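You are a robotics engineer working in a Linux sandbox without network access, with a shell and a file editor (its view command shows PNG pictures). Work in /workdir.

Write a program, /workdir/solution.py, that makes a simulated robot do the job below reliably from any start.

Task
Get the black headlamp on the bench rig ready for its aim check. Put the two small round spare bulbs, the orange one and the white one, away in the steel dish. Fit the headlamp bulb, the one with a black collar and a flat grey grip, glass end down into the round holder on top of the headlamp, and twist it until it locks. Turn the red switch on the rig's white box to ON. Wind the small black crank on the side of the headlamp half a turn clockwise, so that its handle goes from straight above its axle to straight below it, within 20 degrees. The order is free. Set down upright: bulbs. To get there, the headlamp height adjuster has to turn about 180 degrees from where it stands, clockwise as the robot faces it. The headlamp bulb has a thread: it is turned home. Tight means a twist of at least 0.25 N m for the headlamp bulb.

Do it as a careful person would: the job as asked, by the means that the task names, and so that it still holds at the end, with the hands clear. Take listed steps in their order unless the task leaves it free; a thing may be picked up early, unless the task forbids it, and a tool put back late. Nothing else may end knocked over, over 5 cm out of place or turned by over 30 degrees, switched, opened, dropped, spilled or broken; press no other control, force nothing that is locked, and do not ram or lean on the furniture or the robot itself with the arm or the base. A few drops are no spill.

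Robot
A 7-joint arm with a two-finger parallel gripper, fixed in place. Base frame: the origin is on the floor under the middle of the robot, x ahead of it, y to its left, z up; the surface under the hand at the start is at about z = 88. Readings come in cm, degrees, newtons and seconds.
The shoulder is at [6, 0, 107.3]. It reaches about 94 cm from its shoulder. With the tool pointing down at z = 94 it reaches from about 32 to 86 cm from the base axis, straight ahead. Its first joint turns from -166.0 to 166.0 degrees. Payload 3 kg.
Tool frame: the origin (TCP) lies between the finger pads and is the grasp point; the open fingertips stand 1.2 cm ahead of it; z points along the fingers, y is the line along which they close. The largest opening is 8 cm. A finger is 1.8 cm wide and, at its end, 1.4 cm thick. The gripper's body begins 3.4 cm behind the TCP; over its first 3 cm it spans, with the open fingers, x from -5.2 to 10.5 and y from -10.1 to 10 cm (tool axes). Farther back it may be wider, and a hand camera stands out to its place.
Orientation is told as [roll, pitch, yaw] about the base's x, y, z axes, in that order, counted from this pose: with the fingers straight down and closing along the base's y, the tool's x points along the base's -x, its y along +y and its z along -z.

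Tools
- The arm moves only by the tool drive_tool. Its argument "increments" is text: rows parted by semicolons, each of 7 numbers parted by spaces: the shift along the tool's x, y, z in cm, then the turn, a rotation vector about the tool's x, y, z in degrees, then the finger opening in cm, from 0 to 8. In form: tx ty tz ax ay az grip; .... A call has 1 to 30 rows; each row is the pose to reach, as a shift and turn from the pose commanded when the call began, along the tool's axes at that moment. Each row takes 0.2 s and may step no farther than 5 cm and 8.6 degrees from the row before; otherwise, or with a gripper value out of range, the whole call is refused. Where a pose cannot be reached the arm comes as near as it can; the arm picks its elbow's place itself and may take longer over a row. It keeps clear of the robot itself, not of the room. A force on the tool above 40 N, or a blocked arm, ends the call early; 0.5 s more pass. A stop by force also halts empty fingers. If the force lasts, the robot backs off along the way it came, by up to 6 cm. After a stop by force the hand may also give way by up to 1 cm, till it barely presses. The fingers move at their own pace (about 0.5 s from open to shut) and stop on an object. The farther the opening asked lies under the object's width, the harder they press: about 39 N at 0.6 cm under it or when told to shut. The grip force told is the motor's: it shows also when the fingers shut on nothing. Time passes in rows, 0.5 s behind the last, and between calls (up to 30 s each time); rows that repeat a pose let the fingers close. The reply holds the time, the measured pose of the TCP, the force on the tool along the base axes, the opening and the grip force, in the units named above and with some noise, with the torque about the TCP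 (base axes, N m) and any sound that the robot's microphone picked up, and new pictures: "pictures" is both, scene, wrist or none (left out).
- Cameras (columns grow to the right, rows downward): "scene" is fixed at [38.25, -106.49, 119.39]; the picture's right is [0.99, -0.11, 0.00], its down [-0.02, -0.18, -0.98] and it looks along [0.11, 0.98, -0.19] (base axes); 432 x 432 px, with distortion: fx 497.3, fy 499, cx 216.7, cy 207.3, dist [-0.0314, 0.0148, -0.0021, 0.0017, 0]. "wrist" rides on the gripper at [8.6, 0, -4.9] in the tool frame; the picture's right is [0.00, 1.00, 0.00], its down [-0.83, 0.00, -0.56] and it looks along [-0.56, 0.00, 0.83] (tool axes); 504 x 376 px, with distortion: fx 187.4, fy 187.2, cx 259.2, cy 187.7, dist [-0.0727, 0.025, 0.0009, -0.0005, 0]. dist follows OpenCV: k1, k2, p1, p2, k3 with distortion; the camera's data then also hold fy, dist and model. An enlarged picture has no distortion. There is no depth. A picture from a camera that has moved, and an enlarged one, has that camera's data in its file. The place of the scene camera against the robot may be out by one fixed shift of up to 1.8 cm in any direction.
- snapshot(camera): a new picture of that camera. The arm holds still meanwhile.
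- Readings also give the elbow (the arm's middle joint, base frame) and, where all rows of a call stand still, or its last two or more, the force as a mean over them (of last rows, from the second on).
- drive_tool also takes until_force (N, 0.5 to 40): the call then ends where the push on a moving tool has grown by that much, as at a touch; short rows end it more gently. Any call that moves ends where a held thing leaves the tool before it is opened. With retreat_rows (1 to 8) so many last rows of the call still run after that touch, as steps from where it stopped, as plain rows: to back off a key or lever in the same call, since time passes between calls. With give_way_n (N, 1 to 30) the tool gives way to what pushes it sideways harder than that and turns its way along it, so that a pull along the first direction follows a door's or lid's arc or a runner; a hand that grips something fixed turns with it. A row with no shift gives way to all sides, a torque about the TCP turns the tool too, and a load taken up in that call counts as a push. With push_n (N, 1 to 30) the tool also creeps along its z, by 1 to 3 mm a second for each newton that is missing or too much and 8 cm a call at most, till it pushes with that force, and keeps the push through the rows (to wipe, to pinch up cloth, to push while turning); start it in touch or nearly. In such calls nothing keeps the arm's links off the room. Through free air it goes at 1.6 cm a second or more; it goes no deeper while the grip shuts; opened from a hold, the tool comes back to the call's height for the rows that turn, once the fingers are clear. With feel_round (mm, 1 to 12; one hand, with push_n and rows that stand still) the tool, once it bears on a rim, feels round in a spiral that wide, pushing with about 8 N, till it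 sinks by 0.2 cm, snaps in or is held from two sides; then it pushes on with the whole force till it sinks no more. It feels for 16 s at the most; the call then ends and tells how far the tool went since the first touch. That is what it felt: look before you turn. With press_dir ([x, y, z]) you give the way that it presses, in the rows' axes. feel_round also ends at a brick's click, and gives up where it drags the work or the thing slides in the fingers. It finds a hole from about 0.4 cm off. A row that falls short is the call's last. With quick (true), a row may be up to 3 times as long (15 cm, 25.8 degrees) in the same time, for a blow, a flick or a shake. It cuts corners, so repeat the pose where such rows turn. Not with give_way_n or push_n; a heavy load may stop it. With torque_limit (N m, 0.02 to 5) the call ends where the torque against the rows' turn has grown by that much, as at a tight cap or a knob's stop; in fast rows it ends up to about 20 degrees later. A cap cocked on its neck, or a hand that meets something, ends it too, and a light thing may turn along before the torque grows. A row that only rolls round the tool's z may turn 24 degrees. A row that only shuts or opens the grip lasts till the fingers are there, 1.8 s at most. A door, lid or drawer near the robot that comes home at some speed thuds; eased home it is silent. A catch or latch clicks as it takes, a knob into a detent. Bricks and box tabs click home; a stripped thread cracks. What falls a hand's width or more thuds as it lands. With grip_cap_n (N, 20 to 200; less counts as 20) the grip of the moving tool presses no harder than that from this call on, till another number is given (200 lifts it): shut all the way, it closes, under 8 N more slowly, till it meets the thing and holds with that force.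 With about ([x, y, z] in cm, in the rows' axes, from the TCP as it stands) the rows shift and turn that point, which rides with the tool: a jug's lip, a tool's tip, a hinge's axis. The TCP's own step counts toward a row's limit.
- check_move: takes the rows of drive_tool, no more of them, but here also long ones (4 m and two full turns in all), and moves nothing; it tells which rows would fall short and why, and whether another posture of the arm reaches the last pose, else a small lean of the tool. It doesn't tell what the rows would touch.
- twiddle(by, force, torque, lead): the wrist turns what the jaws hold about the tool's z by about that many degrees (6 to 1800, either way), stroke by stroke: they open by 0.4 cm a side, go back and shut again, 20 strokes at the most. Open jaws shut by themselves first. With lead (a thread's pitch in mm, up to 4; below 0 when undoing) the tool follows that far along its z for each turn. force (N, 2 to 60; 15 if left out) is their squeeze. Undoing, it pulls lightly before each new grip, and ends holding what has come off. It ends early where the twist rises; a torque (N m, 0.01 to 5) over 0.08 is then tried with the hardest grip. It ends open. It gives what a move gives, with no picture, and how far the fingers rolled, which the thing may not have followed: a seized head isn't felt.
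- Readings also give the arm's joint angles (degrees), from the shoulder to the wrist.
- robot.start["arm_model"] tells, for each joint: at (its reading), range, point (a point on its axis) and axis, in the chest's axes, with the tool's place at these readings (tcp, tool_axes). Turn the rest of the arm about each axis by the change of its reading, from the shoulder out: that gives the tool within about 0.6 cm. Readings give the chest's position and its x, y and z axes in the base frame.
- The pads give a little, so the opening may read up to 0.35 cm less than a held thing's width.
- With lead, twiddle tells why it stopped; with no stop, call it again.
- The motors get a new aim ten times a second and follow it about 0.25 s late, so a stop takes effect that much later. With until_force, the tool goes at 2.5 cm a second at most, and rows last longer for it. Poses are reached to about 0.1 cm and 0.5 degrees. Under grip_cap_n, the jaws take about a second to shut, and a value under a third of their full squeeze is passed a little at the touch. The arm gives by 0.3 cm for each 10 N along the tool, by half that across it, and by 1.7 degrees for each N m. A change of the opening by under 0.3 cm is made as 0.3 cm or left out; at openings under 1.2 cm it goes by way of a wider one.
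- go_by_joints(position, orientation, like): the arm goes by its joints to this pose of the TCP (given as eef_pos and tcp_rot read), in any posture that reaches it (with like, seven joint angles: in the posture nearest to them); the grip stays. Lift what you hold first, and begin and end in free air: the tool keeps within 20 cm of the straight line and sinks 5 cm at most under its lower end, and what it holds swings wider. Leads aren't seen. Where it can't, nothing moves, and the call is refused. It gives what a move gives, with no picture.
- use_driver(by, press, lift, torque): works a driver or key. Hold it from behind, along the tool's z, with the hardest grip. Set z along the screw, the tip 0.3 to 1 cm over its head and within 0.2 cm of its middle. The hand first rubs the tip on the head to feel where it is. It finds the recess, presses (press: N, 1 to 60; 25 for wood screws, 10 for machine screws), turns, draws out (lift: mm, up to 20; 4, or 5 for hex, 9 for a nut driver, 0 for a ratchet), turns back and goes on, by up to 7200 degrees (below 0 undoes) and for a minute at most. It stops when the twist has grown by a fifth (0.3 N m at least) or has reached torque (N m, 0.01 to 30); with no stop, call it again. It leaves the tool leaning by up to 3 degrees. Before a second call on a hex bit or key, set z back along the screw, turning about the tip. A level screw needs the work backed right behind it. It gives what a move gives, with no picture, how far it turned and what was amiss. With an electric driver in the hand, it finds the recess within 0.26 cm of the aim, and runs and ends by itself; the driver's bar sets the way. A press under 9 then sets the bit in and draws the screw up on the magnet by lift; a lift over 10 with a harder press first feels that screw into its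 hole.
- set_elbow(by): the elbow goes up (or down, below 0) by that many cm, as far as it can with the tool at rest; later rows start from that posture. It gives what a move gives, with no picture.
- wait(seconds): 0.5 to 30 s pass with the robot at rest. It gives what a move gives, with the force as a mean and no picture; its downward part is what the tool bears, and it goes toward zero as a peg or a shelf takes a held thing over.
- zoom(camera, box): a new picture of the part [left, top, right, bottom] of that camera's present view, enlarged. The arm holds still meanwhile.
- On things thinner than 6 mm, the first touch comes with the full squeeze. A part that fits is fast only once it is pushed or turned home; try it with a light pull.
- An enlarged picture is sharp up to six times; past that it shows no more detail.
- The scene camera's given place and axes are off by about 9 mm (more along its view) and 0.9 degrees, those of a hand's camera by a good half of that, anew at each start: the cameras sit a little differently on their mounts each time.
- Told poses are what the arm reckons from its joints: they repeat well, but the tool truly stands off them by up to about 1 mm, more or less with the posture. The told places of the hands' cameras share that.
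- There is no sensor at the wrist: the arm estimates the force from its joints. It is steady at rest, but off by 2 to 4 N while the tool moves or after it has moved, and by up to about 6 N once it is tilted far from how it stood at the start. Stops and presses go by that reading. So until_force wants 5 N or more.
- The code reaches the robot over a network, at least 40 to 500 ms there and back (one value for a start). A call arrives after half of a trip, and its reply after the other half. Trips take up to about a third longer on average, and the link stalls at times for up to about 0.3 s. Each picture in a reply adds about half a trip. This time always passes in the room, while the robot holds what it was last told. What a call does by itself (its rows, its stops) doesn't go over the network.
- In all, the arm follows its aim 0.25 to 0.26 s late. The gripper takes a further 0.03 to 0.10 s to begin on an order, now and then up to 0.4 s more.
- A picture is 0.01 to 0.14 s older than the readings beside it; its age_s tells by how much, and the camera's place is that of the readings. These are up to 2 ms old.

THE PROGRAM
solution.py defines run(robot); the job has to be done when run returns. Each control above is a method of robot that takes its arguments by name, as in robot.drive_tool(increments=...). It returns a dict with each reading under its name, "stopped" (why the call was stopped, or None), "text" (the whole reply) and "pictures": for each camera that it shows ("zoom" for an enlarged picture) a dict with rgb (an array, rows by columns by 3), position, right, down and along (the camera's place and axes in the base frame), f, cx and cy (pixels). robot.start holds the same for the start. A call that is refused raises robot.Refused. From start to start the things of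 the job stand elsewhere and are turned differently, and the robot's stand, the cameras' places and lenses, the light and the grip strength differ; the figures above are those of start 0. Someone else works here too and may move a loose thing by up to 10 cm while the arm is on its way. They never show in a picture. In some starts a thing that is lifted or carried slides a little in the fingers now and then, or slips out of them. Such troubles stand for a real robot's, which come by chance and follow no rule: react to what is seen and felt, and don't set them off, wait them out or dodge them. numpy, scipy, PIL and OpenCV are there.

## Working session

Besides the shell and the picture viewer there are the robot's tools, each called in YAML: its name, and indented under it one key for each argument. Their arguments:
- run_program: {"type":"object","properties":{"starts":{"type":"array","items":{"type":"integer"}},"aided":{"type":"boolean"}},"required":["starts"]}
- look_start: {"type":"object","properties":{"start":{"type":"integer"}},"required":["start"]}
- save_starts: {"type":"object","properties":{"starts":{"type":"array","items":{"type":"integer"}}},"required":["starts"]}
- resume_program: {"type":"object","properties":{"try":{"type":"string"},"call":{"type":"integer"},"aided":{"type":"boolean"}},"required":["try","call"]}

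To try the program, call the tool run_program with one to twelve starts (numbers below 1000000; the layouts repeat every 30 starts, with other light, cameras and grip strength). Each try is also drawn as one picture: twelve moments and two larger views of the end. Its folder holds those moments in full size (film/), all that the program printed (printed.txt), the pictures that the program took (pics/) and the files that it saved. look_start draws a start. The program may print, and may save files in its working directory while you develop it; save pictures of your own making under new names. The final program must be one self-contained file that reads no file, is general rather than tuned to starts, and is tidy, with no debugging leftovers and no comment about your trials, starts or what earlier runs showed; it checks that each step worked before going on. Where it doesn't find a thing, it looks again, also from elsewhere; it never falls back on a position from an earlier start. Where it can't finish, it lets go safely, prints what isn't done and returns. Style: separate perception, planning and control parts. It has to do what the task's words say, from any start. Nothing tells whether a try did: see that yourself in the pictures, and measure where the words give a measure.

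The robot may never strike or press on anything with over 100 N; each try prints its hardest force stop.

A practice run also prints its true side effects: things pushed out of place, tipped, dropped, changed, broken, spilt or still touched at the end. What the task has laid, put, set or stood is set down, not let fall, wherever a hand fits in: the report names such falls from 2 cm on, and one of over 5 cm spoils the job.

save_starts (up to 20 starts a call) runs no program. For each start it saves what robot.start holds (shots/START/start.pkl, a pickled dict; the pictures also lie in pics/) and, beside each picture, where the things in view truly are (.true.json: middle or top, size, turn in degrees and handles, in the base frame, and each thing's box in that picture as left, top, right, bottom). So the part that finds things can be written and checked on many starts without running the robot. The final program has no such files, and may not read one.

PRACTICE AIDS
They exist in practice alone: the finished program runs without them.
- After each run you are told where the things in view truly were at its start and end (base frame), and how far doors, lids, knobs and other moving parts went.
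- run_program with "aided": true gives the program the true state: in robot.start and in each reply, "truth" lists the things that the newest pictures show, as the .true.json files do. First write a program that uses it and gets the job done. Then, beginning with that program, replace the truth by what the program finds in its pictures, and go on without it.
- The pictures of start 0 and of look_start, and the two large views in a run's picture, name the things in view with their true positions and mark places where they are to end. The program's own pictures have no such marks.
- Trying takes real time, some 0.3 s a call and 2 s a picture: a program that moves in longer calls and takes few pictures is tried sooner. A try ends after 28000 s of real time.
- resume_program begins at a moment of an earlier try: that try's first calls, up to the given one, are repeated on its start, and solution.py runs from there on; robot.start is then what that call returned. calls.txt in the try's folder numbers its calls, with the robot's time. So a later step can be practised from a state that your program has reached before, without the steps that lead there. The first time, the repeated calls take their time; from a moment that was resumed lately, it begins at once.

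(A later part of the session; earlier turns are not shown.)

```bash
cd /workdir && cat src/40_arm.py src/42_plan.py
```

```text
# ======================================================================================
# Planning
# ======================================================================================

def finger_spheres(opening):
    """Rows of x, y, z and radius, in the tool frame, that fill the fingers."""
    parts = ((0.45, 0.75, 0.5), (0.95, 0.75, 0.5), (0.7, -0.1, 0.65),
             (1.1, -1.2, 0.65), (1.7, -2.2, 0.65), (1.9, -3.1, 0.7))
    return np.array([(x, side * (opening / 2 + out), z, radius)
                     for side in (-1, 1) for x in (-0.45, 0.45) for out, z, radius in parts])


def hand_spheres():
    """The same for the gripper's body, its camera and the flange."""
    rows = [(x, y, -4.9, 1.5) for x in (-0.7, 0.7) for y in np.linspace(-8.6, 8.6, 13)]
    rows += [(0, y, z, radius) for z, radius in ((-6.6, 2.6), (-8.6, 3.0))
             for y in np.linspace(radius - 10.3, 10.3 - radius, 8)]
    rows += [(-4.9, y, z, 0.4) for y in np.linspace(-1.85, 1.85, 5) for z in (-4.55, -6.2, -7.8)]
    rows += [(*(turn(Y, 34) @ corner + (9.25, 0, -6.5)), 0.55)
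             for corner in itertools.product((-0.8, 0.8), repeat=3)]
    rows += [(7.2, 0, -7.5, 0.8), (5.8, 0, -8.2, 0.8), (4.4, 0, -8.9, 0.8)]
    rows += [(0, 0, z, 4.6) for z in (-13.5, -17, -20.7, -24.5)]
    rows += [(x, y, z, radius) for x in (-2.1, 0, 2.1)
             for y, z, radius in ((-5.6, -12.7, 2.1), (-7.8, -12.2, 1.5))]
    return np.array(rows + [(0, 8.6, -10.2, 2.0)])


HAND = hand_spheres()
NO_LOAD = np.empty((0, 4))
MAST = np.array([-14.5, 17.0, 0.0])


def sight_spheres(opening):
    """The parts of the hand that its camera sees."""
    return np.vstack([finger_spheres(opening), HAND[(HAND[:, 0] < 1) & (HAND[:, 2] > -7)]])


def placed(spheres, poses):
    """The spheres at each of the poses."""
    centres = np.array([pose(spheres[:, :3]) for pose in poses])
    return np.dstack([centres, np.broadcast_to(spheres[:, 3], centres.shape[:2])])


def carried(name, held):
    """The spheres of a thing whose pose in the tool frame is `held`."""
    return placed(KINDS[name].spheres, [held])[0]


def lowest(spheres):
    return (spheres[..., 2] - spheres[..., 3]).min(-1)


def outside(beyond):
    """Signed distance from a box, given how far a point lies beyond it along each axis."""
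    return np.linalg.norm(np.maximum(beyond, 0), axis=-1) + np.minimum(beyond.max(-1), 0)


class Kinematics:
    """The arm's chain, for trying a way before it is driven."""

    STRAIGHT_ELBOW = 27.0

    def __init__(self, start):
        model = start["arm_model"]
        chest = Pose(start["chest position"], np.transpose(start["chest axes"]))
        self.at = np.array(model["at"])
        self.low, self.high = np.transpose(model["range"])
        self.low[3] = self.STRAIGHT_ELBOW
        self.points = chest(model["point"])
        self.axes = unit(model["axis"]) @ chest.R.T
        tool_axes = Rotation.from_matrix(np.transpose(model["tool_axes"])).as_matrix()
        self.tool = chest @ Pose(model["tcp"], tool_axes)
        self.shoulder = self.points[0]

    def chain(self, joints):
        """The tool's pose, and a point and the direction of each joint's axis."""
        turns = from_rotvec(self.axes * (joints - self.at)[:, None])
        R, p = np.eye(3), np.zeros(3)
        points, axes = np.empty((7, 3)), np.empty((7, 3))
        for k in range(7):
            points[k], axes[k] = R @ self.points[k] + p, R @ self.axes[k]
            R = R @ turns[k]
            p = points[k] - R @ self.points[k]
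        return Pose(p, R) @ self.tool, points, axes

    def jacobian(self, joints):
        tool, points, axes = self.chain(joints)
        return tool, np.vstack([np.cross(axes, tool.p - points).T / 50, axes.T])

    def follow(self, joints, goal):
        """The joints that reach a nearby pose with the least motion, or None."""
        for _ in range(12):
            tool, J = self.jacobian(joints)
            error = np.append((goal.p - tool.p) / 50, np.radians(rotvec(goal.R @ tool.R.T)))
            if np.abs(error).max() < 1e-3:
                return joints
            step = J.T @ np.linalg.solve(J @ J.T + 1e-4 * np.eye(6), error)
            joints = joints + np.degrees(step) * min(1.0, 0.3 / np.abs(step).max())
        return None

    def track(self, joints, poses):
        """The joints at each of the poses in turn, or None if one is out of reach."""
        track = []
        for pose in poses:
            joints = self.follow(joints, pose)
            if joints is None or self.margin(joints) < 0:
                return None
            track.append(joints)
        return track

    def plain_posture(self, goal):
        """Joints for a pose with the elbow up over the arm's plane, or None."""
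        joints = np.array([heading(goal.p - self.shoulder), -10, 0, 110, 0, 80, 0])
        tool = self.chain(joints)[0]
        joints[6] -= wrap(heading(goal.R[:, 1]) - heading(tool.R[:, 1]))
        for pose in subdivide([self.chain(joints)[0], goal], 10, 15):
            joints = self.follow(joints, pose)
            if joints is None:
                return None
        middle = (self.low[6] + self.high[6]) / 2
        return np.append(joints[:6], middle + wrap(joints[6] - middle))

    def swivels(self, joints, goal, steps=5):
        """These joints, then others for the same pose with the elbow ever farther out."""
        yield joints
        way = np.linalg.svd(self.jacobian(joints)[1])[2][-1]
        fronts = [(joints, way), (joints, -way)]
        for _ in range(steps):
            reached, fronts = fronts, []
            for joints, last_way in reached:
                way = np.linalg.svd(self.jacobian(joints)[1])[2][-1]
                way *= np.sign(way @ last_way)
                joints = self.follow(joints + 20 * way, goal)
                if joints is not None:
                    fronts.append((joints, way))
                    yield joints

    def margin(self, joints):
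        """Degrees left to the nearest joint limit or to the stretched elbow."""
        return min((joints - self.low).min(), (self.high - joints).min())

    def link_spheres(self, joints):
        """Spheres that fill the wrist, the forearm and the elbow."""
        _, points, axes = self.chain(joints)
        wrist, along, side = points[5], axes[4], axes[5]
        parts = ((0, -0.8, 5.0), (0, 4, 5.2), (0, 8.2, 5.0), (6, 9, 3.4), (11, 8.3, 3.4),
                 (17, 5, 4.6), (22, 0, 5.8), (30, 0, 5.8))
        rows = [(*(wrist - back * along + out * side), radius) for back, out, radius in parts]
        return np.array(rows + [(*points[3], 8.5), (*(points[0] + 24 * axes[2]), 6.5)])


def crank_handle(angle, x):
    """The handle's axis at depth x, with the crank wound clockwise from straight up."""
    return x * X + CRANK_AXLE * (Y + Z) + CRANK_RADIUS * turn(X, angle)[:, 2]


class Room:
    """The rig with what stands round it, as obstacles."""

    def __init__(self, rig, shoulder):
        self.things, self.last_places, self.crank = {}, {}, 0.0
        self.tubes = {"robot": Tube(Pose(shoulder * (X + Y)), 10.0, shoulder[2] + 6),
                      "mast": Tube(Pose(MAST), 3.0, 165.0),
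                      "mast head": Tube(Pose(MAST + 152 * Z), 10.0, 16.0)}
        self.set_rig(rig)

    def set_rig(self, rig):
        self.rig = rig
        self.tubes["holder"] = Tube(rig @ Pose(100 * Z), HOLDER_RADIUS, HOLDER_TOP - 100)
        self.tubes["switch"] = Tube(rig @ Pose(SWITCH_AXLE, turn(Y, -90)), 2.0, 2.9)
        self.tubes["hub"] = Tube(rig @ Pose(CRANK_AXLE, turn(Y, -90)), 1.35, 2.9)
        self.set_crank(self.crank)

    def set_crank(self, angle):
        self.crank = angle
        root = Pose(crank_handle(angle, CRANK_AXLE[0]), turn(Y, -90))
        self.tubes["handle"] = Tube(self.rig @ root, HANDLE_RADIUS, CRANK_AXLE[0] - HANDLE_X[0])

    def put(self, name, pose):
        """Notes where a thing is; the dish takes along what lies in it."""
        if name == "dish":
            for spare in filter(self.is_put_away, SPARES):
                self.put(spare, self.things[spare].shifted(pose.p - self.last_places["dish"]))
        hull = KINDS[name].hull
        self.things[name], self.tubes[name] = pose, replace(hull, frame=pose @ hull.frame)
        self.last_places[name] = pose.p

    def remove(self, name):
        self.things.pop(name, None)
        self.tubes.pop(name, None)

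    def in_dish(self, points):
        dish = self.last_places.get("dish", np.full(3, np.inf))
        return np.linalg.norm((points - dish)[..., :2], axis=-1) < DISH_BORE

    def is_put_away(self, name):
        return name in self.things and bool(self.in_dish(self.things[name].p))

    def floor(self):
        """The height above which the hand is clear of loose things, wherever they are."""
        bulb = self.things.get("headlamp bulb")
        fitted = bulb is not None and bulb.p[2] > SEAT_Z - 1
        return BENCH_Z + (DISH_HEIGHT if fitted else TAB_TOP) + 0.5

    def gaps(self, spheres, ignore=()):
        """The distance of each sphere from each obstacle."""
        centres, radii, gaps = spheres[..., :3], spheres[..., 3], {}
        in_rig = self.rig.inv()(centres)
        for name, (low, high) in FIXTURES.items():
            if name not in ignore:
                gaps[name] = outside(np.maximum(low - in_rig, in_rig - high)) - radii
        for name, tube in self.tubes.items():
            if name not in ignore:
                x, y, z = np.moveaxis(tube.frame.inv()(centres), -1, 0)
                r = np.hypot(x, y)
                bore = tube.bore + tube.flare * z / tube.length if tube.bore else -np.inf
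                across = np.maximum(r - tube.radius, bore - r)
                gaps[name] = outside(np.stack([across, np.maximum(-z, z - tube.length)], -1)) - radii
        return gaps

    def clearance(self, spheres, ignore=()):
        """The least gap within each set of spheres."""
        return np.min([gap.min(-1) for gap in self.gaps(spheres, ignore).values()], 0)

    def is_free(self, points, ignore):
        """Whether there is room for a small thing at each of the points."""
        spheres = np.column_stack([points, np.full(len(points), 0.4)])
        return self.clearance(spheres[:, None], ignore) > 0

    def support(self, points):
        """The height of what a small thing would lie on at each of the points."""
        x, y, _ = np.moveaxis(self.rig.inv()(points), -1, 0)
        height = BENCH_Z + DISH_FLOOR * self.in_dish(points)
        for low, high in (FIXTURES["rig plate"], FIXTURES["blue plate"]):
            height = np.where((x > low[0]) & (y > low[1]) & (y < high[1]), high[2], height)
        return height

    def hides(self, eye, points):
        """Whether one of the big boxes lies between a camera and each point."""
        eye, points = self.rig.inv()(eye), self.rig.inv()(points)
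        hidden = np.zeros(points.shape[:-1], bool)
        for name in ("white box", "headlamp", "blue box", "blue controls"):
            low, high = ((np.array(corner) - eye) / (points - eye + 1e-9) for corner in FIXTURES[name])
            enters, leaves = np.minimum(low, high).max(-1), np.maximum(low, high).min(-1)
            hidden |= (enters < leaves) & (enters < 1) & (leaves > 0)
        return hidden



# ---- Choosing among manoeuvres, and the way to them ----------------------------------

@dataclass
class Leg:
    """Poses to go through: the opening, what fingers and load may touch, and what moves along."""
    poses: list
    opening: float
    touches: tuple = ()
    load: np.ndarray = field(default_factory=lambda: NO_LOAD)
    moves: tuple = ()


@dataclass
class Manoeuvre:
    """Legs that begin at a stage in free air."""
    stage: Pose
    legs: list
    cost: float = 0.0
    joints: np.ndarray = None
    clearance: float = 0.0

    def moved(self, in_room=Pose(), in_hand=Pose()):
        """The same manoeuvre after its object has moved in the room or in the hand."""
        legs = [replace(leg, poses=[in_room @ pose @ in_hand.inv() for pose in leg.poses]) for leg in self.legs]
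        return replace(self, stage=in_room @ self.stage @ in_hand.inv(), legs=legs)


class Planner:
    """Tries motions on a model of the arm and the room; it shuns the stages in `snags`."""

    LEAST_CLEARANCE, GOOD_CLEARANCE = 0.3, 1.5
    LEAST_MARGIN, GOOD_MARGIN = 4.0, 18.0

    def __init__(self, arm, room):
        self.arm, self.room = arm, room
        self.snags = []

    def hand_clearance(self, poses, opening, touches=(), load=NO_LOAD, moves=()):
        """The clearance of the hand and its load at each pose."""
        front = np.vstack([finger_spheres(opening), load])
        return np.minimum(self.room.clearance(placed(HAND, poses), moves),
                          self.room.clearance(placed(front, poses), touches + moves))

    def link_clearance(self, track):
        return self.room.clearance(np.array([self.arm.link_spheres(q) for q in track])).min()

    def strain(self, clearance, margin=np.inf):
        """The cost of coming near things or joint limits."""
        if clearance < self.LEAST_CLEARANCE or margin < self.LEAST_MARGIN:
            return np.inf
        return (4 * max(self.GOOD_CLEARANCE - clearance, 0) ** 2
                + (max(self.GOOD_MARGIN - margin, 0) / 8) ** 2)

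    def sweep(self, manoeuvre):
        """The poses along a manoeuvre, and the hand's least clearance there."""
        poses, clearance = [manoeuvre.stage], np.inf
        for leg in manoeuvre.legs:
            more = subdivide([poses[-1], *leg.poses], 1.5, 8.0)
            gaps = self.hand_clearance([poses[-1], *more], leg.opening, leg.touches, leg.load, leg.moves)
            poses, clearance = poses + more, min(clearance, gaps.min())
        return poses, clearance

    def arm_strain(self, joints, poses):
        track = self.arm.track(joints, [*poses[:-1:2], poses[-1]])
        if track is None:
            return np.inf
        return self.strain(self.link_clearance(track) - 0.3, min(map(self.arm.margin, track)))

    def posture(self, poses):
        """The best joints to begin these poses with, and their strain."""
        best, least = None, np.inf
        plain = self.arm.plain_posture(poses[0])
        for rank, joints in enumerate([] if plain is None else self.arm.swivels(plain, poses[0])):
            if least <= 0.1 * rank:
                break
            strain = 0.1 * rank + self.arm_strain(joints, poses)
            if strain < least:
                best, least = joints, strain
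        return best, least

    def choose(self, manoeuvres, patience=20):
        """The manoeuvre of least cost and strain; they have to come by rising cost."""
        best, least, rated = None, np.inf, []

        def settle(bound):
            nonlocal best, least, patience
            rated.sort(key=lambda entry: entry[0])
            while rated and rated[0][0] <= bound and rated[0][0] < least - 0.2 and patience > 0:
                cost, manoeuvre, poses = rated.pop(0)
                manoeuvre.joints, strain = self.posture(poses)
                patience -= 1 if best else 0.25
                if cost + strain < least:
                    best, least = manoeuvre, cost + strain

        for manoeuvre in manoeuvres:
            if manoeuvre.cost >= least - 0.2 or patience <= 0:
                break
            if any(manoeuvre.stage.is_near(stage, 0.5, 4) for stage in self.snags):
                continue
            poses, manoeuvre.clearance = self.sweep(manoeuvre)
            rated.append((manoeuvre.cost + self.strain(manoeuvre.clearance), manoeuvre, poses))
            settle(manoeuvre.cost + 0.5)
        settle(1e3)
        return best and replace(best, cost=least)

    def ways(self, start, goal):
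        """Lists of poses from start to goal: straight, then ever farther round."""
        def drawn_back(pose, x, z):
            place = self.room.rig.inv()(pose.p)
            return Pose(self.room.rig([min(place[0], x), place[1], max(place[2], z)]), pose.R)

        swing = wrap(heading(goal.R[:, 1]) - heading(start.R[:, 1]))
        for x, z in ((np.inf, 0), (-32, 0), (-32, 100), (np.inf, 112), (-36, 110),
                     (np.inf, 122), (-40, 122), (np.inf, 132)):
            first, last = drawn_back(start, x, z), drawn_back(goal, x, z)
            for yaw in (swing, swing - np.copysign(360, swing)):
                unswung = last.turned(Z, -yaw)
                middle = [first.toward(unswung, share).turned(Z, share * yaw)
                          for share in np.linspace(0, 1, 7)]
                yield [*middle, goal]

    def route(self, joints, start, goal, opening, load):
        """A clear way that keeps the hand above the loose things, or None."""
        ends = self.hand_clearance([start, goal], opening, load=load).min()
        wanted = min(2.5, ends - 0.15)
        parts = np.vstack([HAND, finger_spheres(opening), load])
        floor = min(self.room.floor(), lowest(placed(parts, [start, goal])).min() - 0.15)
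        least_margin = min(self.LEAST_MARGIN + 4, self.arm.margin(joints) - 1)
        for way in self.ways(start, goal):
            poses = subdivide([start, *way], 3.0, 10.0)
            if (lowest(placed(parts, poses)).min() < floor
                    or self.hand_clearance(poses, opening, load=load).min() < wanted):
                continue
            track = self.arm.track(joints, poses)
            if track and min(map(self.arm.margin, track)) > least_margin and self.link_clearance(track) > 2:
                return way
        return None
```

```bash
cd /workdir && cat src/44_moves.py src/60_driver.py src/62_pilot.py
```

```text
# ---- The manoeuvres of the job -------------------------------------------------------

def by_cost(options, cost):
    return sorted(((cost(*option), *option) for option in itertools.product(*options)))


def ways_out(rig, pose, rise):
    """Costs and pairs of poses, the nearer first, by which to leave a place low on the bench."""
    back, out = -pose.R[:, 2], -rig.R[:, 0]
    yield 0.0, pose.shifted(3 * back), pose.shifted(rise * back / back[2])
    yield 0.2, pose.shifted(3 * Z), pose.shifted(rise * Z)
    yield 0.4, pose.shifted(2.7 * Z), pose.shifted(rise * Z + 7 * out)


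def spare_flip_costs(planner, name):
    """What it costs to lay a spare bulb in the dish, when it is taken from one end or the other."""
    releases = {flip: planner.choose(spare_releases(planner, name, tool_pose(0.3 * Z, flip).inv(),
                                                    planner.room.things["dish"])) for flip in (0, 180)}
    return {flip: release.cost / 2 if release else 10.0 for flip, release in releases.items()}


def spare_grasps(planner, name, flip_costs, bulb):
    """Ways to take a spare bulb across its globe."""
    opening, touches = 2 * GLOBE_RADIUS + 1.5, ("bench", name)
    options = by_cost(
        [flip_costs, (0, -10, 10, -20, 20), range(-40, 41, 10), (0, -8, 8, -16, 16)],
        lambda flip, skew, lean, side: flip_costs[flip] + (skew / 14) ** 2 + (lean / 18) ** 2 + (side / 9) ** 2)
    grasps = []
    for _, flip, skew, lean, side in options:
        pose = tool_pose(bulb.p, heading(bulb.R[:, 0]) + skew + flip, lean)
        pose = pose.turned(pose.R[:, 0], side)
        rise = bulb.p[2] - GLOBE_RADIUS + 0.3 - lowest(placed(finger_spheres(opening), [pose]))[0]
        grasps.append(pose.shifted(rise * pose.R[:, 2] / pose.R[2, 2]))
    roomy = planner.hand_clearance(grasps, opening, touches) > planner.LEAST_CLEARANCE + 0.1
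    for (cost, *_), grasp in itertools.compress(zip(options, grasps), roomy):
        for extra, near, stage in ways_out(planner.room.rig, grasp, 8.0):
            yield Manoeuvre(stage, [Leg([near, grasp], opening, touches)], cost + extra)


def spare_releases(planner, name, held, dish):
    """Ways to lay a spare bulb level on the dish's floor, with room left for the other."""
    room, load, width = planner.room, carried(name, held), 2 * GLOBE_RADIUS
    first = not any(map(room.is_put_away, SPARES))
    options = by_cost([(2.9, 2.4, 1.7), range(0, 360, 30), range(0, 360, 45), (0, 0.5, 1)],
                      lambda out, bearing, skew, righted: first * (5 * (2.9 - out) + 2 * (skew != 180)) + 2 * righted)
    front, tools = np.vstack([finger_spheres(width + 1), load]), []
    for _, out, bearing, skew, righted in options:
        tool = dish @ upright(turn(Z, bearing) @ (out, 0, 0), bearing + skew) @ Pose(1.1 * X) @ held.inv()
        tool = tool.toward(tool_pose(tool.p, heading(tool.R[:, 1]) - 90), righted) if righted else tool
        tools.append(tool.shifted((BENCH_Z + DISH_FLOOR + 0.1 - lowest(placed(front, [tool]))[0]) * Z))
    gaps = planner.hand_clearance(tools, width + 1, ("bench",), load)
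    for k in np.argsort([option[0] + planner.strain(gap) for option, gap in zip(options, gaps)])[:100]:
        stage = tools[k].shifted((room.floor() + 0.3 - BENCH_Z - DISH_FLOOR) * Z)
        yield Manoeuvre(stage, [Leg([tools[k]], width, ("bench",), load), Leg([stage], width + 1, ("bench",))],
                        options[k][0] + planner.strain(gaps[k]))


def bench_rests(room, name, held):
    """Ways to set a held thing down on a free part of the bench."""
    kind, load = KINDS[name], carried(name, held)
    options = by_cost([(-28, -33, -38), range(-20, 31, 5), range(0, 360, 45)],
                      lambda x, y, yaw: ((x + 33) / 8) ** 2 + ((y - 5) / 15) ** 2)
    for cost, x, y, yaw in options:
        place = room.rig @ upright((x, y, BENCH_Z + kind.rest_height), yaw)
        if room.clearance(np.array([[*place.p, 4.0]]), ("bench",)) > 0 and not room.in_dish(place.p):
            tool = place @ held.inv()
            stage = tool.shifted((room.floor() + 0.3 - BENCH_Z) * Z)
            yield Manoeuvre(stage, [Leg([tool], kind.grip_width, ("bench",), load),
                                    Leg([stage], kind.grip_width + 2, ("bench",))], cost)


def bulb_grip(lean):
    """The tool's pose on the headlamp bulb's flat grip, in that bulb's frame."""
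    tip = 1.2 * np.cos(np.radians(lean)) + 0.9 * np.sin(np.radians(lean))
    return tool_pose((COLLAR_Z[1] + 0.3 + tip) * Z, 0, lean)


def squared(held):
    """The headlamp bulb's pose in the tool frame once the jaws have set its grip between them."""
    pose = held.turned(held.R[:, 2], wrap(heading(held.R[1]) - 90, 180))
    return Pose(pose.p * (X + Z), pose.R)


def bulb_fittings(rig, held):
    """Ways to lower the headlamp bulb into its holder, to twist it and to let it go."""
    load, touches = carried("headlamp bulb", held), ("holder", "headlamp", "headlamp bulb")
    for cost, azimuth in by_cost([range(26, 75, 3)], lambda azimuth: ((azimuth - 50) / 40) ** 2):
        seated = rig @ upright(SEAT_Z * Z, azimuth + 90 - heading(held.R[1])) @ held.inv()
        twist = [seated.turned(Z, -angle, rig.p) for angle in np.linspace(0, MOST_TWIST, 9)]
        yield Manoeuvre(seated.shifted((HOLDER_TOP + 2 - SEAT_Z) * Z),
                        [Leg(twist, TAB_THICKNESS, touches, load),
                         Leg([twist[-1].shifted(4 * Z)], TAB_THICKNESS + 2.4, touches)], cost)


def bulb_lean_costs(planner):
    """The leans of the hand at which the headlamp bulb can be fitted, and what each costs."""
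    fittings = {lean: planner.choose(bulb_fittings(planner.room.rig, bulb_grip(lean).inv()))
                for lean in (20, 28, 35, 42, 48)}
    return {lean: fitting.cost + (lean / 25) ** 2 for lean, fitting in fittings.items() if fitting}


def bulb_grasps(lean_costs, bulb):
    """Ways to take the standing headlamp bulb at one of the leans; the jaws turn it square."""
    options = by_cost([lean_costs, (0, 180), (0, -8, 8, -16, 16)],
                      lambda lean, flip, skew: lean_costs[lean] + (skew / 8) ** 2)
    for cost, lean, flip, skew in options:
        grasp = bulb @ upright(np.zeros(3), flip + skew) @ bulb_grip(lean)
        yield Manoeuvre(grasp.shifted(7 * Z), [Leg([grasp], TAB_THICKNESS + 2.8, ("headlamp bulb",))], cost)


def switch_turns(rig, angle):
    """Ways to take the switch's bar and turn it to ON; the jaws may begin to turn it as they shut."""
    options = by_cost([range(5, 66, 10), (0.7, 1.1, 0.3), (-16.5, -16.9)],
                      lambda lean, up, x: ((lean - 35) / 15) ** 2 + (up - 0.7) ** 2 - 2 * (x + 16.5))
    for cost, lean, up, x in options:
        square = tool_pose(x * X + SWITCH_AXLE * (Y + Z) + up * Z, 0, lean)
        arc = [rig @ square.turned(X, roll, SWITCH_AXLE)
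               for roll in np.linspace(max(angle, -30), SWITCH_ON + 3, 10)]
        stage, away = (pose @ Pose(-5 * Z) for pose in (arc[0], arc[-1]))
        yield Manoeuvre(stage, [Leg(arc[:1], 4.0, ("switch",)), Leg(arc, SWITCH_THICKNESS, ("switch",)),
                                Leg([away], 4.0, ("switch",))], cost)


def crank_strokes(rig, angle, stroke):
    """Ways to take the crank's handle and wind it on by a stroke, rolling with it."""
    options = by_cost([range(15, 76, 10), range(-30, 31, 10)],
                      lambda lean, offset: ((lean - 45) / 20) ** 2 + (offset / 15) ** 2)
    opening = 2 * HANDLE_RADIUS + 2.4
    for cost, lean, offset in options:
        grip = tool_pose(crank_handle(angle, -20.0), 0, lean).turned(X, offset - stroke / 2)
        arc = [rig @ grip.turned(X, part, CRANK_AXLE) for part in np.linspace(0, stroke, 13)]
        stage, away = (pose @ Pose(-5.5 * Z) for pose in (arc[0], arc[-1]))
        yield Manoeuvre(stage, [Leg(arc[:1], opening, ("handle",)), Leg(arc, 2 * HANDLE_RADIUS, moves=("handle",)),
                                Leg([away], opening, moves=("handle",))], cost)


# Places (rig frame), azimuths and leans from which the hand camera looks.
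SURVEY = (((-38, -8, 124), 0, 10), ((-38, -28, 112), 55, 0), ((-36, -14, 106), 85, 15),
          ((-36, -8, 112), 0, -22), ((-36, 2, 108), 0, 22), ((-38, 22, 112), -60, 0),
          ((-38, 8, 106), -95, 15), ((-34, 16, 122), 0, -5))
OVER_CRANK = ((-16, 0, 120), 0, 15)
OVER_HOLDER = ((-8, -10, 118), 45, 20)
BEFORE_SWITCH = ((-24, -34, 104), 0, 35)


def lookouts(start):
    """High poses to look out from, ever farther to both sides of where the hand began."""
    for aside in (0, -40, 0, 40, 80, 40, 0, -40, -80):
        bearing = np.clip(heading(start.p) + aside, -100, 90)
        yield tool_pose(turn(Z, bearing) @ (48, 0, 131), bearing, 28)


def station_over(rig, point):
    """A station from which the hand camera looks down on a point."""
    x, y, _ = rig.inv()(point)
    return (min(x, -29) + 1, y, 104), 0, 0


def stations(rig, station, opening):
    """A pose to look from, and stand-ins for it near by."""
    pose = rig @ tool_pose(*station)
    options = [(0, 4, -4, 8, -8), (0, 4, 9), (0, -25, 25, -50, 50)]
    for cost, x, z, yaw in by_cost(options, lambda x, z, yaw: (x * x + z * z) / 30 + (yaw / 25) ** 2):
        yield Manoeuvre(pose.turned(Z, yaw).shifted(rig.R @ (x, 0, z)), [Leg([], opening)], cost)


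# ======================================================================================
# Control
# ======================================================================================

GENTLE_GRIP, FULL_GRIP = 20, 200


class Driver:
    """The robot's controls, in terms of poses in the base frame."""

    def __init__(self, robot):
        self.robot = robot
        self.opening, self.load = 8.0, NO_LOAD
        self.read(robot.start)
        self.aim = self.pose
        self.lens = View(robot.start["pictures"]["wrist"], hand=self.in_sight())
        self.camera, self.mount = self.pose.inv() @ self.lens.told, Pose()

    def call(self, control, **arguments):
        try:
            return getattr(self.robot, control)(**arguments)
        except self.robot.Refused as refusal:
            raise Failed(f"{control} was refused ({refusal})") from None

    def read(self, reply):
        angles = Rotation.from_euler("xyz", reply["tcp_rot"], degrees=True)
        self.pose = Pose(reply["eef_pos"], angles.as_matrix() @ FINGERS_DOWN)
        self.joints = np.array(reply["joint angles"])
        self.gap = reply["finger_gap"]
        self.stopped = reply["stopped"]

    def drive(self, rows, opening=None, **options):
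        """Drives through closely spaced poses; tells whether it came to the last one."""
        if opening is not None:
            self.opening = float(np.clip(opening, 0, 8))
        for first in range(0, len(rows), 30):
            part = rows[first:first + 30]
            steps = [self.aim.inv() @ pose for pose in part]
            text = ";".join(" ".join(f"{n:.3f}" for n in (*s.p, *rotvec(s.R), self.opening))
                            for s in steps)
            self.read(self.call("drive_tool", increments=text, **options))
            if not self.stopped and not self.pose.is_near(part[-1], 1.5, 6):
                self.stopped = "it fell short"
            self.aim = self.pose if self.stopped else part[-1]
            if self.stopped:
                return False
        return True

    def move(self, *goals, step=4.0, swing=7.5, rest=0, **options):
        """Drives straight from goal to goal, by at most `step` and `swing` a row."""
        rows = subdivide([self.aim, *goals], step, swing)
        return self.drive(rows + rows[-1:] * rest, **options)

    def settle(self, goal, within=0.06):
        """Takes out what is left of the error to a goal in free air."""
        for _ in range(3):
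            if self.pose.is_near(goal, within, 6 * within):
                break
            self.aim = self.pose
            self.move(goal, step=1.0, rest=1)

    def set_fingers(self, opening, **options):
        self.drive([self.aim] * 2, opening, **options)

    def set_posture(self, joints):
        """Swings the elbow toward these joint angles, with the tool staying where it is."""
        angles = Rotation.from_matrix(self.aim.R @ FINGERS_DOWN).as_euler("xyz", degrees=True)
        self.read(self.call("go_by_joints", position=self.aim.p.tolist(),
                            orientation=angles.tolist(), like=joints.tolist()))
        if self.stopped:
            self.aim = self.pose
            raise Failed(f"the elbow stopped on its way ({self.stopped})")

    def in_sight(self, with_load=True):
        """The spheres that block the hand camera's sight."""
        spheres = np.vstack([sight_spheres(self.gap), self.load if with_load else NO_LOAD])
        return placed(spheres, [self.pose])[0]

    def look(self):
        return View(self.call("snapshot", camera="wrist")["pictures"]["wrist"], self.mount, self.in_sight())

    def enlarge(self, point, radius, with_load=True):
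        """An enlarged picture of a ball round a point."""
        lens, local = self.lens, (self.pose @ self.camera @ self.mount).inv()(point)
        half = radius * lens.focal[0] / max(local[2], 1.0) * lens.size / lens.size.min()
        half = np.clip(half, lens.size / 14, lens.size / 2)
        middle = np.clip(lens.project(lens.pose(local)), half, lens.size - half)
        box = np.round(np.append(middle - half, middle + half)).astype(int).tolist()
        picture = self.call("zoom", camera="wrist", box=box)["pictures"]["zoom"]
        return View(picture, self.mount, self.in_sight(with_load))


class Pilot:
    """Takes the hand through free air to where a manoeuvre begins."""

    def __init__(self, driver, planner):
        self.driver, self.planner = driver, planner

    def find_route(self, joints, goal):
        driver = self.driver
        return self.planner.route(joints, driver.aim, goal, max(driver.opening, driver.gap), driver.load)

    def travel(self, goal):
        driver, arm = self.driver, self.planner.arm
        way = self.find_route(driver.joints, goal)
        if way is None:
            for joints in list(arm.swivels(arm.follow(driver.joints, driver.aim), driver.aim, 3))[1:]:
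                if self.find_route(joints, goal) and self.swivel(joints):
                    way = self.find_route(driver.joints, goal)
                    break
        if way is None:
            raise Failed("there is no clear way for the hand")
        if not driver.move(*way, step=2.5 if len(driver.load) else 4.0):
            raise Failed(f"the arm stopped on its way ({driver.stopped})")

    def swivel(self, joints):
        """Swings the elbow over to these joints, if there is room for that."""
        driver, planner = self.driver, self.planner
        count = int(np.abs(joints - driver.joints).max() // 25) + 1
        stops = [planner.arm.follow(q, driver.aim) for q in np.linspace(driver.joints, joints, count + 1)[1:]]
        if any(q is None for q in stops) or planner.link_clearance(stops) < 1.5:
            return False
        for q in stops:
            driver.set_posture(q)
        return True

    def begin(self, manoeuvres, purpose):
        """Chooses a manoeuvre, and goes to its stage in a posture from which it can be done."""
        driver, planner = self.driver, self.planner
        manoeuvre = planner.choose(manoeuvres)
        if manoeuvre is None:
            raise Cramped(f"the hand has no room to {purpose}")
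        self.travel(manoeuvre.stage)
        poses, _ = planner.sweep(manoeuvre)
        if planner.arm_strain(driver.joints, poses) > planner.arm_strain(manoeuvre.joints, poses) + 0.5:
            self.swivel(manoeuvre.joints)
        if np.isinf(planner.arm_strain(driver.joints, poses)):
            raise Failed(f"the arm finds no posture to {purpose}")
        return manoeuvre
```

```bash
cd /workdir && cat src/64_scout.py src/66_handler.py src/70_job.py
```

```text
def find_bearings(driver):
    """Looks out from high up till the rig is seen; tells roughly where it stands."""
    views = [driver.lens]
    for pose in lookouts(driver.pose):
        if driver.move(pose):
            views.append(driver.look())
        if len(views) > 3:
            rig, quality = find_rig(views)
            if quality > 0.45:
                return rig
    raise Failed("the rig was not found")


class Scout:
    """Moves the hand camera about, and keeps the model of the room up to date."""

    def __init__(self, pilot):
        self.pilot, self.driver, self.room = pilot, pilot.driver, pilot.planner.room
        self.surveys = 0

    def go(self, station):
        self.pilot.begin(stations(self.room.rig, station, max(self.driver.gap, self.driver.opening)), "look")

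    def survey(self):
        """Pictures of the whole bench, from somewhat other places each time."""
        aside = (0, 6, -6)[self.surveys % 3]
        self.surveys += 1
        views = []
        for place, azimuth, lean in SURVEY:
            with contextlib.suppress(Cramped):
                self.go((place + aside * Y, azimuth, lean))
                views.append(self.driver.look())
        return views

    def set_up(self):
        """Calibrates the camera, measures the rig and finds the loose things."""
        driver, room, views = self.driver, self.room, []
        for _ in range(3):
            latest = self.survey()
            views = views[-4:] + latest
            if calibrate_mount(views, room.rig) < 40:
                continue
            driver.mount = views[0].mount
            room.set_rig(find_rig(views)[0])
            holder = [self.close_up(station, HOLDER_TOP * Z, 4.0) for station in (OVER_CRANK, OVER_HOLDER)]
            rig = measure_rig(room.rig, [self.close_up(BEFORE_SWITCH, SWITCH_AXLE, 6.0)], holder)
            if rig is not None:
                room.set_rig(rig)
                self.take_stock(latest, KINDS)
                return
        raise Failed("the rig could not be measured")

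    def close_up(self, station, point, radius):
        self.go(station)
        return self.driver.enlarge(self.room.rig(point), radius)

    def take_stock(self, views, names):
        for name in names:
            self.note(name, recognise(name, views, self.room, spot(name, views, self.room)))

    def note(self, name, pose):
        if pose is None:
            self.room.remove(name)
        else:
            self.room.put(name, pose)

    def glance(self, name):
        """Looks for a thing from where the hand is: first at its last place, then all round."""
        def close_look(guess):
            corners = guess(np.vstack([part.corners for part in KINDS[name].parts]))
            middle = corners.mean(0)
            view = self.driver.enlarge(middle, np.linalg.norm(corners - middle, axis=1).max() + 1.5)
            return recognise(name, [view], self.room, [guess])

        pose = close_look(self.room.things[name]) if name in self.room.things else None
        if pose is None:
            views = [self.driver.look()]
            rough = recognise(name, views, self.room, spot(name, views, self.room, 6))
            pose = rough and close_look(rough)
        self.note(name, pose)
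        return pose

    def search(self, name):
        """Finds a thing anew: from over the place where it last was, else on the whole bench."""
        room = self.room
        if name in room.last_places:
            self.go(station_over(room.rig, room.last_places[name]))
            self.glance(name)
        for _ in range(2):
            if name not in room.things:
                self.take_stock(self.survey(), [name])
        if name not in room.things:
            raise Failed(f"the {name} was not found")

    def bulb_in_hand(self, held):
        """How the headlamp bulb now sits in the fingers, or None."""
        driver = self.driver
        return held_bulb(driver.enlarge((driver.pose @ held)(3 * Z), 4.5, with_load=False), driver.pose, held)

    def read_angle(self, what, station, part, axle, angles):
        """How far a part stands turned about its axle; it is looked at from up to three places."""
        place, azimuth, lean = station
        reach = np.linalg.norm(part.corners, axis=1).max()
        for aside in (0, 4, -4):
            view = self.close_up((place + aside * Y, azimuth, lean), axle - 3 * X, max(reach - 3, 5))
            angle = axle_angle([view], part, self.room.rig @ Pose(axle), angles)
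            if angle is not None:
                return angle
        raise Failed(f"the {what} could not be made out")

    def switch_angle(self):
        return self.read_angle("switch", BEFORE_SWITCH, POINTER, SWITCH_AXLE, (SWITCH_OFF, -15, 15, SWITCH_ON))

    def crank_angle(self):
        room = self.room
        angle = self.read_angle("crank", OVER_CRANK, HANDLE, CRANK_AXLE, room.crank + np.arange(-30, 31, 15))
        room.set_crank(room.crank + wrap(angle - room.crank))
        return room.crank


class Handler:
    """Takes, carries and sets down loose things, and works levers."""

    def __init__(self, scout):
        self.scout, self.pilot, self.driver = scout, scout.pilot, scout.driver
        self.planner, self.room = scout.pilot.planner, scout.room
        self.holding, self.held = None, None

    def close_in(self, name, manoeuvres, purpose):
        """Goes to the stage of a manoeuvre at a thing, and fits it to what is seen from there."""
        for _ in range(5):
            if name not in self.room.things:
                self.scout.search(name)
            believed = self.room.things[name]
            plan = self.pilot.begin(manoeuvres(believed), purpose)
            seen = self.scout.glance(name)
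            if seen is not None and believed.is_near(seen, 0.7, 8):
                plan = plan.moved(in_room=seen @ believed.inv())
                if self.planner.sweep(plan)[1] > self.planner.LEAST_CLEARANCE - 0.1:
                    return plan
        raise Failed(f"the {name} is not where it seemed to be")

    def reach(self, plan):
        """Feels its way along a manoeuvre's first leg, with the fingers open."""
        leg = plan.legs[0]
        self.driver.set_fingers(leg.opening)
        if not self.driver.move(*leg.poses, step=0.5, until_force=8):
            self.planner.snags.append(plan.stage)
            self.back_out(plan)
            raise Failed("the hand met something on its way in")

    def back_out(self, plan):
        """Goes back toward the stage, no higher than it has to with a load."""
        driver = self.driver
        way = subdivide([plan.stage, *plan.legs[0].poses], 0.5, 4.0)[::-1] + [plan.stage]
        way = way[np.argmin([driver.aim.gap_to(pose)[0] for pose in way]):]
        if self.holding:
            free = self.planner.hand_clearance(way, driver.gap, load=driver.load) > 1.5
            free &= lowest(placed(driver.load, way)) > self.room.floor()
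            way = way[:np.append(free, True).argmax() + 1]
        driver.move(*way[2::2], way[-1], step=1.1)

    def take(self, name, plan, squeeze):
        driver = self.driver
        self.reach(plan)
        driver.set_fingers(0, grip_cap_n=squeeze)
        if abs(driver.gap - KINDS[name].grip_width) > 0.4:
            driver.set_fingers(plan.legs[0].opening)
            self.back_out(plan)
            raise Failed(f"the fingers missed the {name}")
        self.hold(name, driver.pose.inv() @ self.room.things[name])
        self.room.remove(name)
        self.back_out(plan)
        self.check_hold()

    def hold(self, name, held):
        self.holding, self.held = name, held
        self.driver.load = carried(name, held) if name else NO_LOAD

    def check_hold(self):
        """Fails if the fingers have lost what they held, and notes where that was."""
        name, driver = self.holding, self.driver
        if name and driver.gap < KINDS[name].grip_width / 2:
            self.room.last_places[name] = (driver.pose @ self.held).p
            self.hold(None, None)
            raise Failed(f"the {name} slipped out of the fingers")

    def release(self, opening):
        self.check_hold()
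        self.driver.set_fingers(opening)
        self.room.put(self.holding, self.driver.pose @ self.held)
        self.hold(None, None)

    def set_down(self, plan):
        """Lowers what is held onto its place, lets it go and rises."""
        driver, (down, up) = self.driver, plan.legs
        driver.move(*down.poses, step=0.3, until_force=7)
        if not driver.pose.is_near(down.poses[-1], 1.6, 10):
            self.planner.snags.append(plan.stage)
            driver.move(plan.stage, step=1.0)
            raise Failed(f"the {self.holding} did not come down on its place")
        self.release(up.opening)
        driver.move(*up.poses, step=1.0)

    def lay_aside(self):
        """Sets what is held down on the bench."""
        rests = bench_rests(self.room, self.holding, self.held)
        self.set_down(self.pilot.begin(rests, f"set the {self.holding} down"))

    def work(self, plan):
        """Takes a lever, follows its arc, lets it go and backs off; tells how far it turned."""
        driver, (approach, arc, _) = self.driver, plan.legs
        self.reach(plan)
        driver.set_fingers(0, grip_cap_n=FULL_GRIP)
        start = driver.pose
        if abs(driver.gap - arc.opening) < 0.6:
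            driver.move(*arc.poses, step=0.5, swing=5)
        turned = rotvec(driver.pose.R @ start.R.T) @ self.room.rig.R[:, 0]
        driver.set_fingers(approach.opening)
        driver.move(driver.aim @ Pose(-5.5 * Z), step=1.0)
        return turned


class Job:
    """The steps of the job. Each one checks its own work, and can be tried again."""

    ROUNDS, TRIES = 3, 3

    def __init__(self, scout):
        self.scout, self.handler, self.pilot = scout, Handler(scout), scout.pilot
        self.driver, self.planner, self.room = scout.driver, scout.pilot.planner, scout.room
        self.steps = {
            "fit the headlamp bulb": self.fit_bulb,
            "put the orange bulb away": functools.partial(self.put_away, "orange bulb"),
            "put the white bulb away": functools.partial(self.put_away, "white bulb"),
            "turn the switch to ON": self.turn_switch,
            "wind the crank": self.wind_crank,
        }

    def carry_out(self):
        """Does the steps and comes back to those that fail; tells which are left undone."""
        undone = list(self.steps)
        for _ in range(self.ROUNDS):
            undone = [title for title in undone if not self.attempt(title)]
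            if not undone:
                break
        undone += [f"put the {name} away" for name in SPARES
                   if f"put the {name} away" not in undone and not self.attempt(f"put the {name} away")]
        self.free_the_hand()
        with contextlib.suppress(Failed):
            self.scout.go(SURVEY[0])
        return undone

    def attempt(self, title):
        for _ in range(self.TRIES):
            try:
                self.steps[title]()
                return True
            except Failed as trouble:
                print(f"Trying to {title}: {trouble}.")
                with contextlib.suppress(Failed):
                    self.handler.check_hold()
                if isinstance(trouble, Cramped):
                    self.free_the_hand()
        self.free_the_hand()
        return False

    def free_the_hand(self):
        for _ in range(self.TRIES):
            with contextlib.suppress(Failed):
                self.handler.check_hold()
                if self.handler.holding:
                    self.handler.lay_aside()

    # ---- The spare bulbs ----

    def put_away(self, name):
        handler, planner, room = self.handler, self.planner, self.room
        if "dish" not in room.things:
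            self.scout.search("dish")
        if handler.holding != name:
            if self.lies_in_dish(name):
                return
            self.pick_spare(name)
        handler.set_down(handler.close_in("dish", lambda dish: spare_releases(planner, name, handler.held, dish),
                                          f"lay the {name} in the dish"))
        if not self.lies_in_dish(name):
            raise Failed(f"the {name} lies outside the dish")

    def lies_in_dish(self, name):
        """Looks the dish and the bulb up, unless the bulb is known to lie elsewhere."""
        if self.room.is_put_away(name):
            self.scout.search("dish")
            self.scout.glance(name)
        if name not in self.room.things:
            self.scout.search(name)
        return self.room.is_put_away(name)

    def pick_spare(self, name):
        flip_costs = spare_flip_costs(self.planner, name)
        plan = self.handler.close_in(name, lambda bulb: spare_grasps(self.planner, name, flip_costs, bulb),
                                     f"take the {name}")
        self.handler.take(name, plan, GENTLE_GRIP)

    # ---- The headlamp bulb ----

    def fit_bulb(self):
        name, handler = "headlamp bulb", self.handler
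        if handler.holding != name:
            lean_costs = bulb_lean_costs(self.planner)
            plan = handler.close_in(name, lambda bulb: bulb_grasps(lean_costs, bulb), f"take the {name}")
            handler.take(name, plan, FULL_GRIP)
            handler.hold(name, squared(handler.held))
        plan = self.line_up_bulb()
        self.seat_bulb(plan)
        seated = self.driver.aim
        if not self.twist_bulb(seated):
            self.draw_bulb(seated)
            raise Failed(f"the {name} did not lock")
        handler.release(plan.legs[-1].opening)
        self.driver.move(self.driver.aim.shifted(4 * Z), step=1.0)

    def line_up_bulb(self):
        """Brings the bulb over the holder, going by how it is seen to sit in the fingers."""
        name, handler = "headlamp bulb", self.handler
        for _ in range(4):
            believed = handler.held
            plan = self.pilot.begin(bulb_fittings(self.room.rig, believed), f"fit the {name}")
            seen = self.scout.bulb_in_hand(believed)
            if seen is None:
                break
            handler.hold(name, squared(seen))
            if handler.held.is_near(believed, 0.25, 2):
                return plan.moved(in_hand=handler.held @ believed.inv())
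        handler.check_hold()
        handler.lay_aside()
        raise Failed(f"the {name} does not sit well in the fingers")

    def seat_bulb(self, plan):
        """Lowers the bulb till its collar rests on the holder, and rocks it into the thread."""
        driver, seated = self.driver, plan.legs[0].poses[0]
        driver.settle(seated.shifted((HOLDER_TOP + 0.4 - SEAT_Z) * Z))
        driver.move(driver.aim.shifted((SEAT_Z - HOLDER_TOP - 1.2) * Z), step=0.15, until_force=7)
        self.handler.check_hold()
        if driver.pose.p[2] > seated.p[2] + 0.5:
            driver.move(plan.stage, step=1.0)
            raise Failed("the headlamp bulb did not go into its holder")
        rest = seated.shifted((driver.pose.p[2] - seated.p[2]) * Z)
        driver.drive([rest.shifted(turn(Z, angle) @ (0.18 * X)) for angle in range(0, 361, 45)] + [rest])

    def twist_bulb(self, seated):
        """Turns the bulb clockwise till it is so tight that it forces the jaws apart."""
        driver, snug = self.driver, self.driver.gap
        for angle in (*range(20, 81, 20), *np.arange(84, MOST_TWIST + 1, 2)):
            if not driver.move(seated.turned(Z, -angle, self.room.rig.p), swing=5, rest=1):
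                break
            if driver.gap > snug + 0.08:
                return angle > 80
        return False

    def draw_bulb(self, seated):
        """Turns the bulb back under a light pull till it comes out of the holder."""
        driver, pulled = self.driver, seated.shifted(0.4 * Z)
        for _ in range(4):
            driver.move(driver.aim.shifted((pulled.p[2] - driver.aim.p[2]) * Z), pulled,
                        step=0.3, swing=3, torque_limit=0.6)
            if driver.move(driver.aim.shifted(4 * Z), step=0.3, until_force=12):
                return
        self.handler.release(TAB_THICKNESS + 2.4)
        driver.move(driver.aim.shifted(4 * Z), step=1.0)

    # ---- The switch and the crank ----

    def turn_switch(self):
        angle = self.scout.switch_angle()
        if angle < SWITCH_ON - 12:
            self.handler.work(self.pilot.begin(switch_turns(self.room.rig, angle), "turn the switch"))
            if self.scout.switch_angle() < SWITCH_ON - 12:
                raise Failed("the switch does not point to ON")

    def wind_crank(self):
        room = self.room
        left = 180 - self.scout.crank_angle()
        strokes = int(np.ceil(abs(left) / 65)) if abs(left) > 8 else 0
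        for _ in range(strokes):
            plan = self.pilot.begin(crank_strokes(room.rig, room.crank, left / strokes), "wind the crank")
            turned = self.handler.work(plan)
            room.set_crank(room.crank + turned)
            if abs(turned - left / strokes) > 8:
                raise Failed("the crank did not follow the hand")
        if strokes and abs(180 - self.scout.crank_angle()) > 8:
            raise Failed("the crank's handle is not straight below its axle")


def run(robot):
    driver, arm = Driver(robot), Kinematics(robot.start)
    try:
        room = Room(find_bearings(driver), arm.shoulder)
        scout = Scout(Pilot(driver, Planner(arm, room)))
        scout.set_up()
    except Failed as trouble:
        print(f"Nothing is done: {trouble}.")
        return
    undone = Job(scout).carry_out()
    print("Not done: " + "; ".join(undone) + "." if undone else "The headlamp is ready for its aim check.")
```

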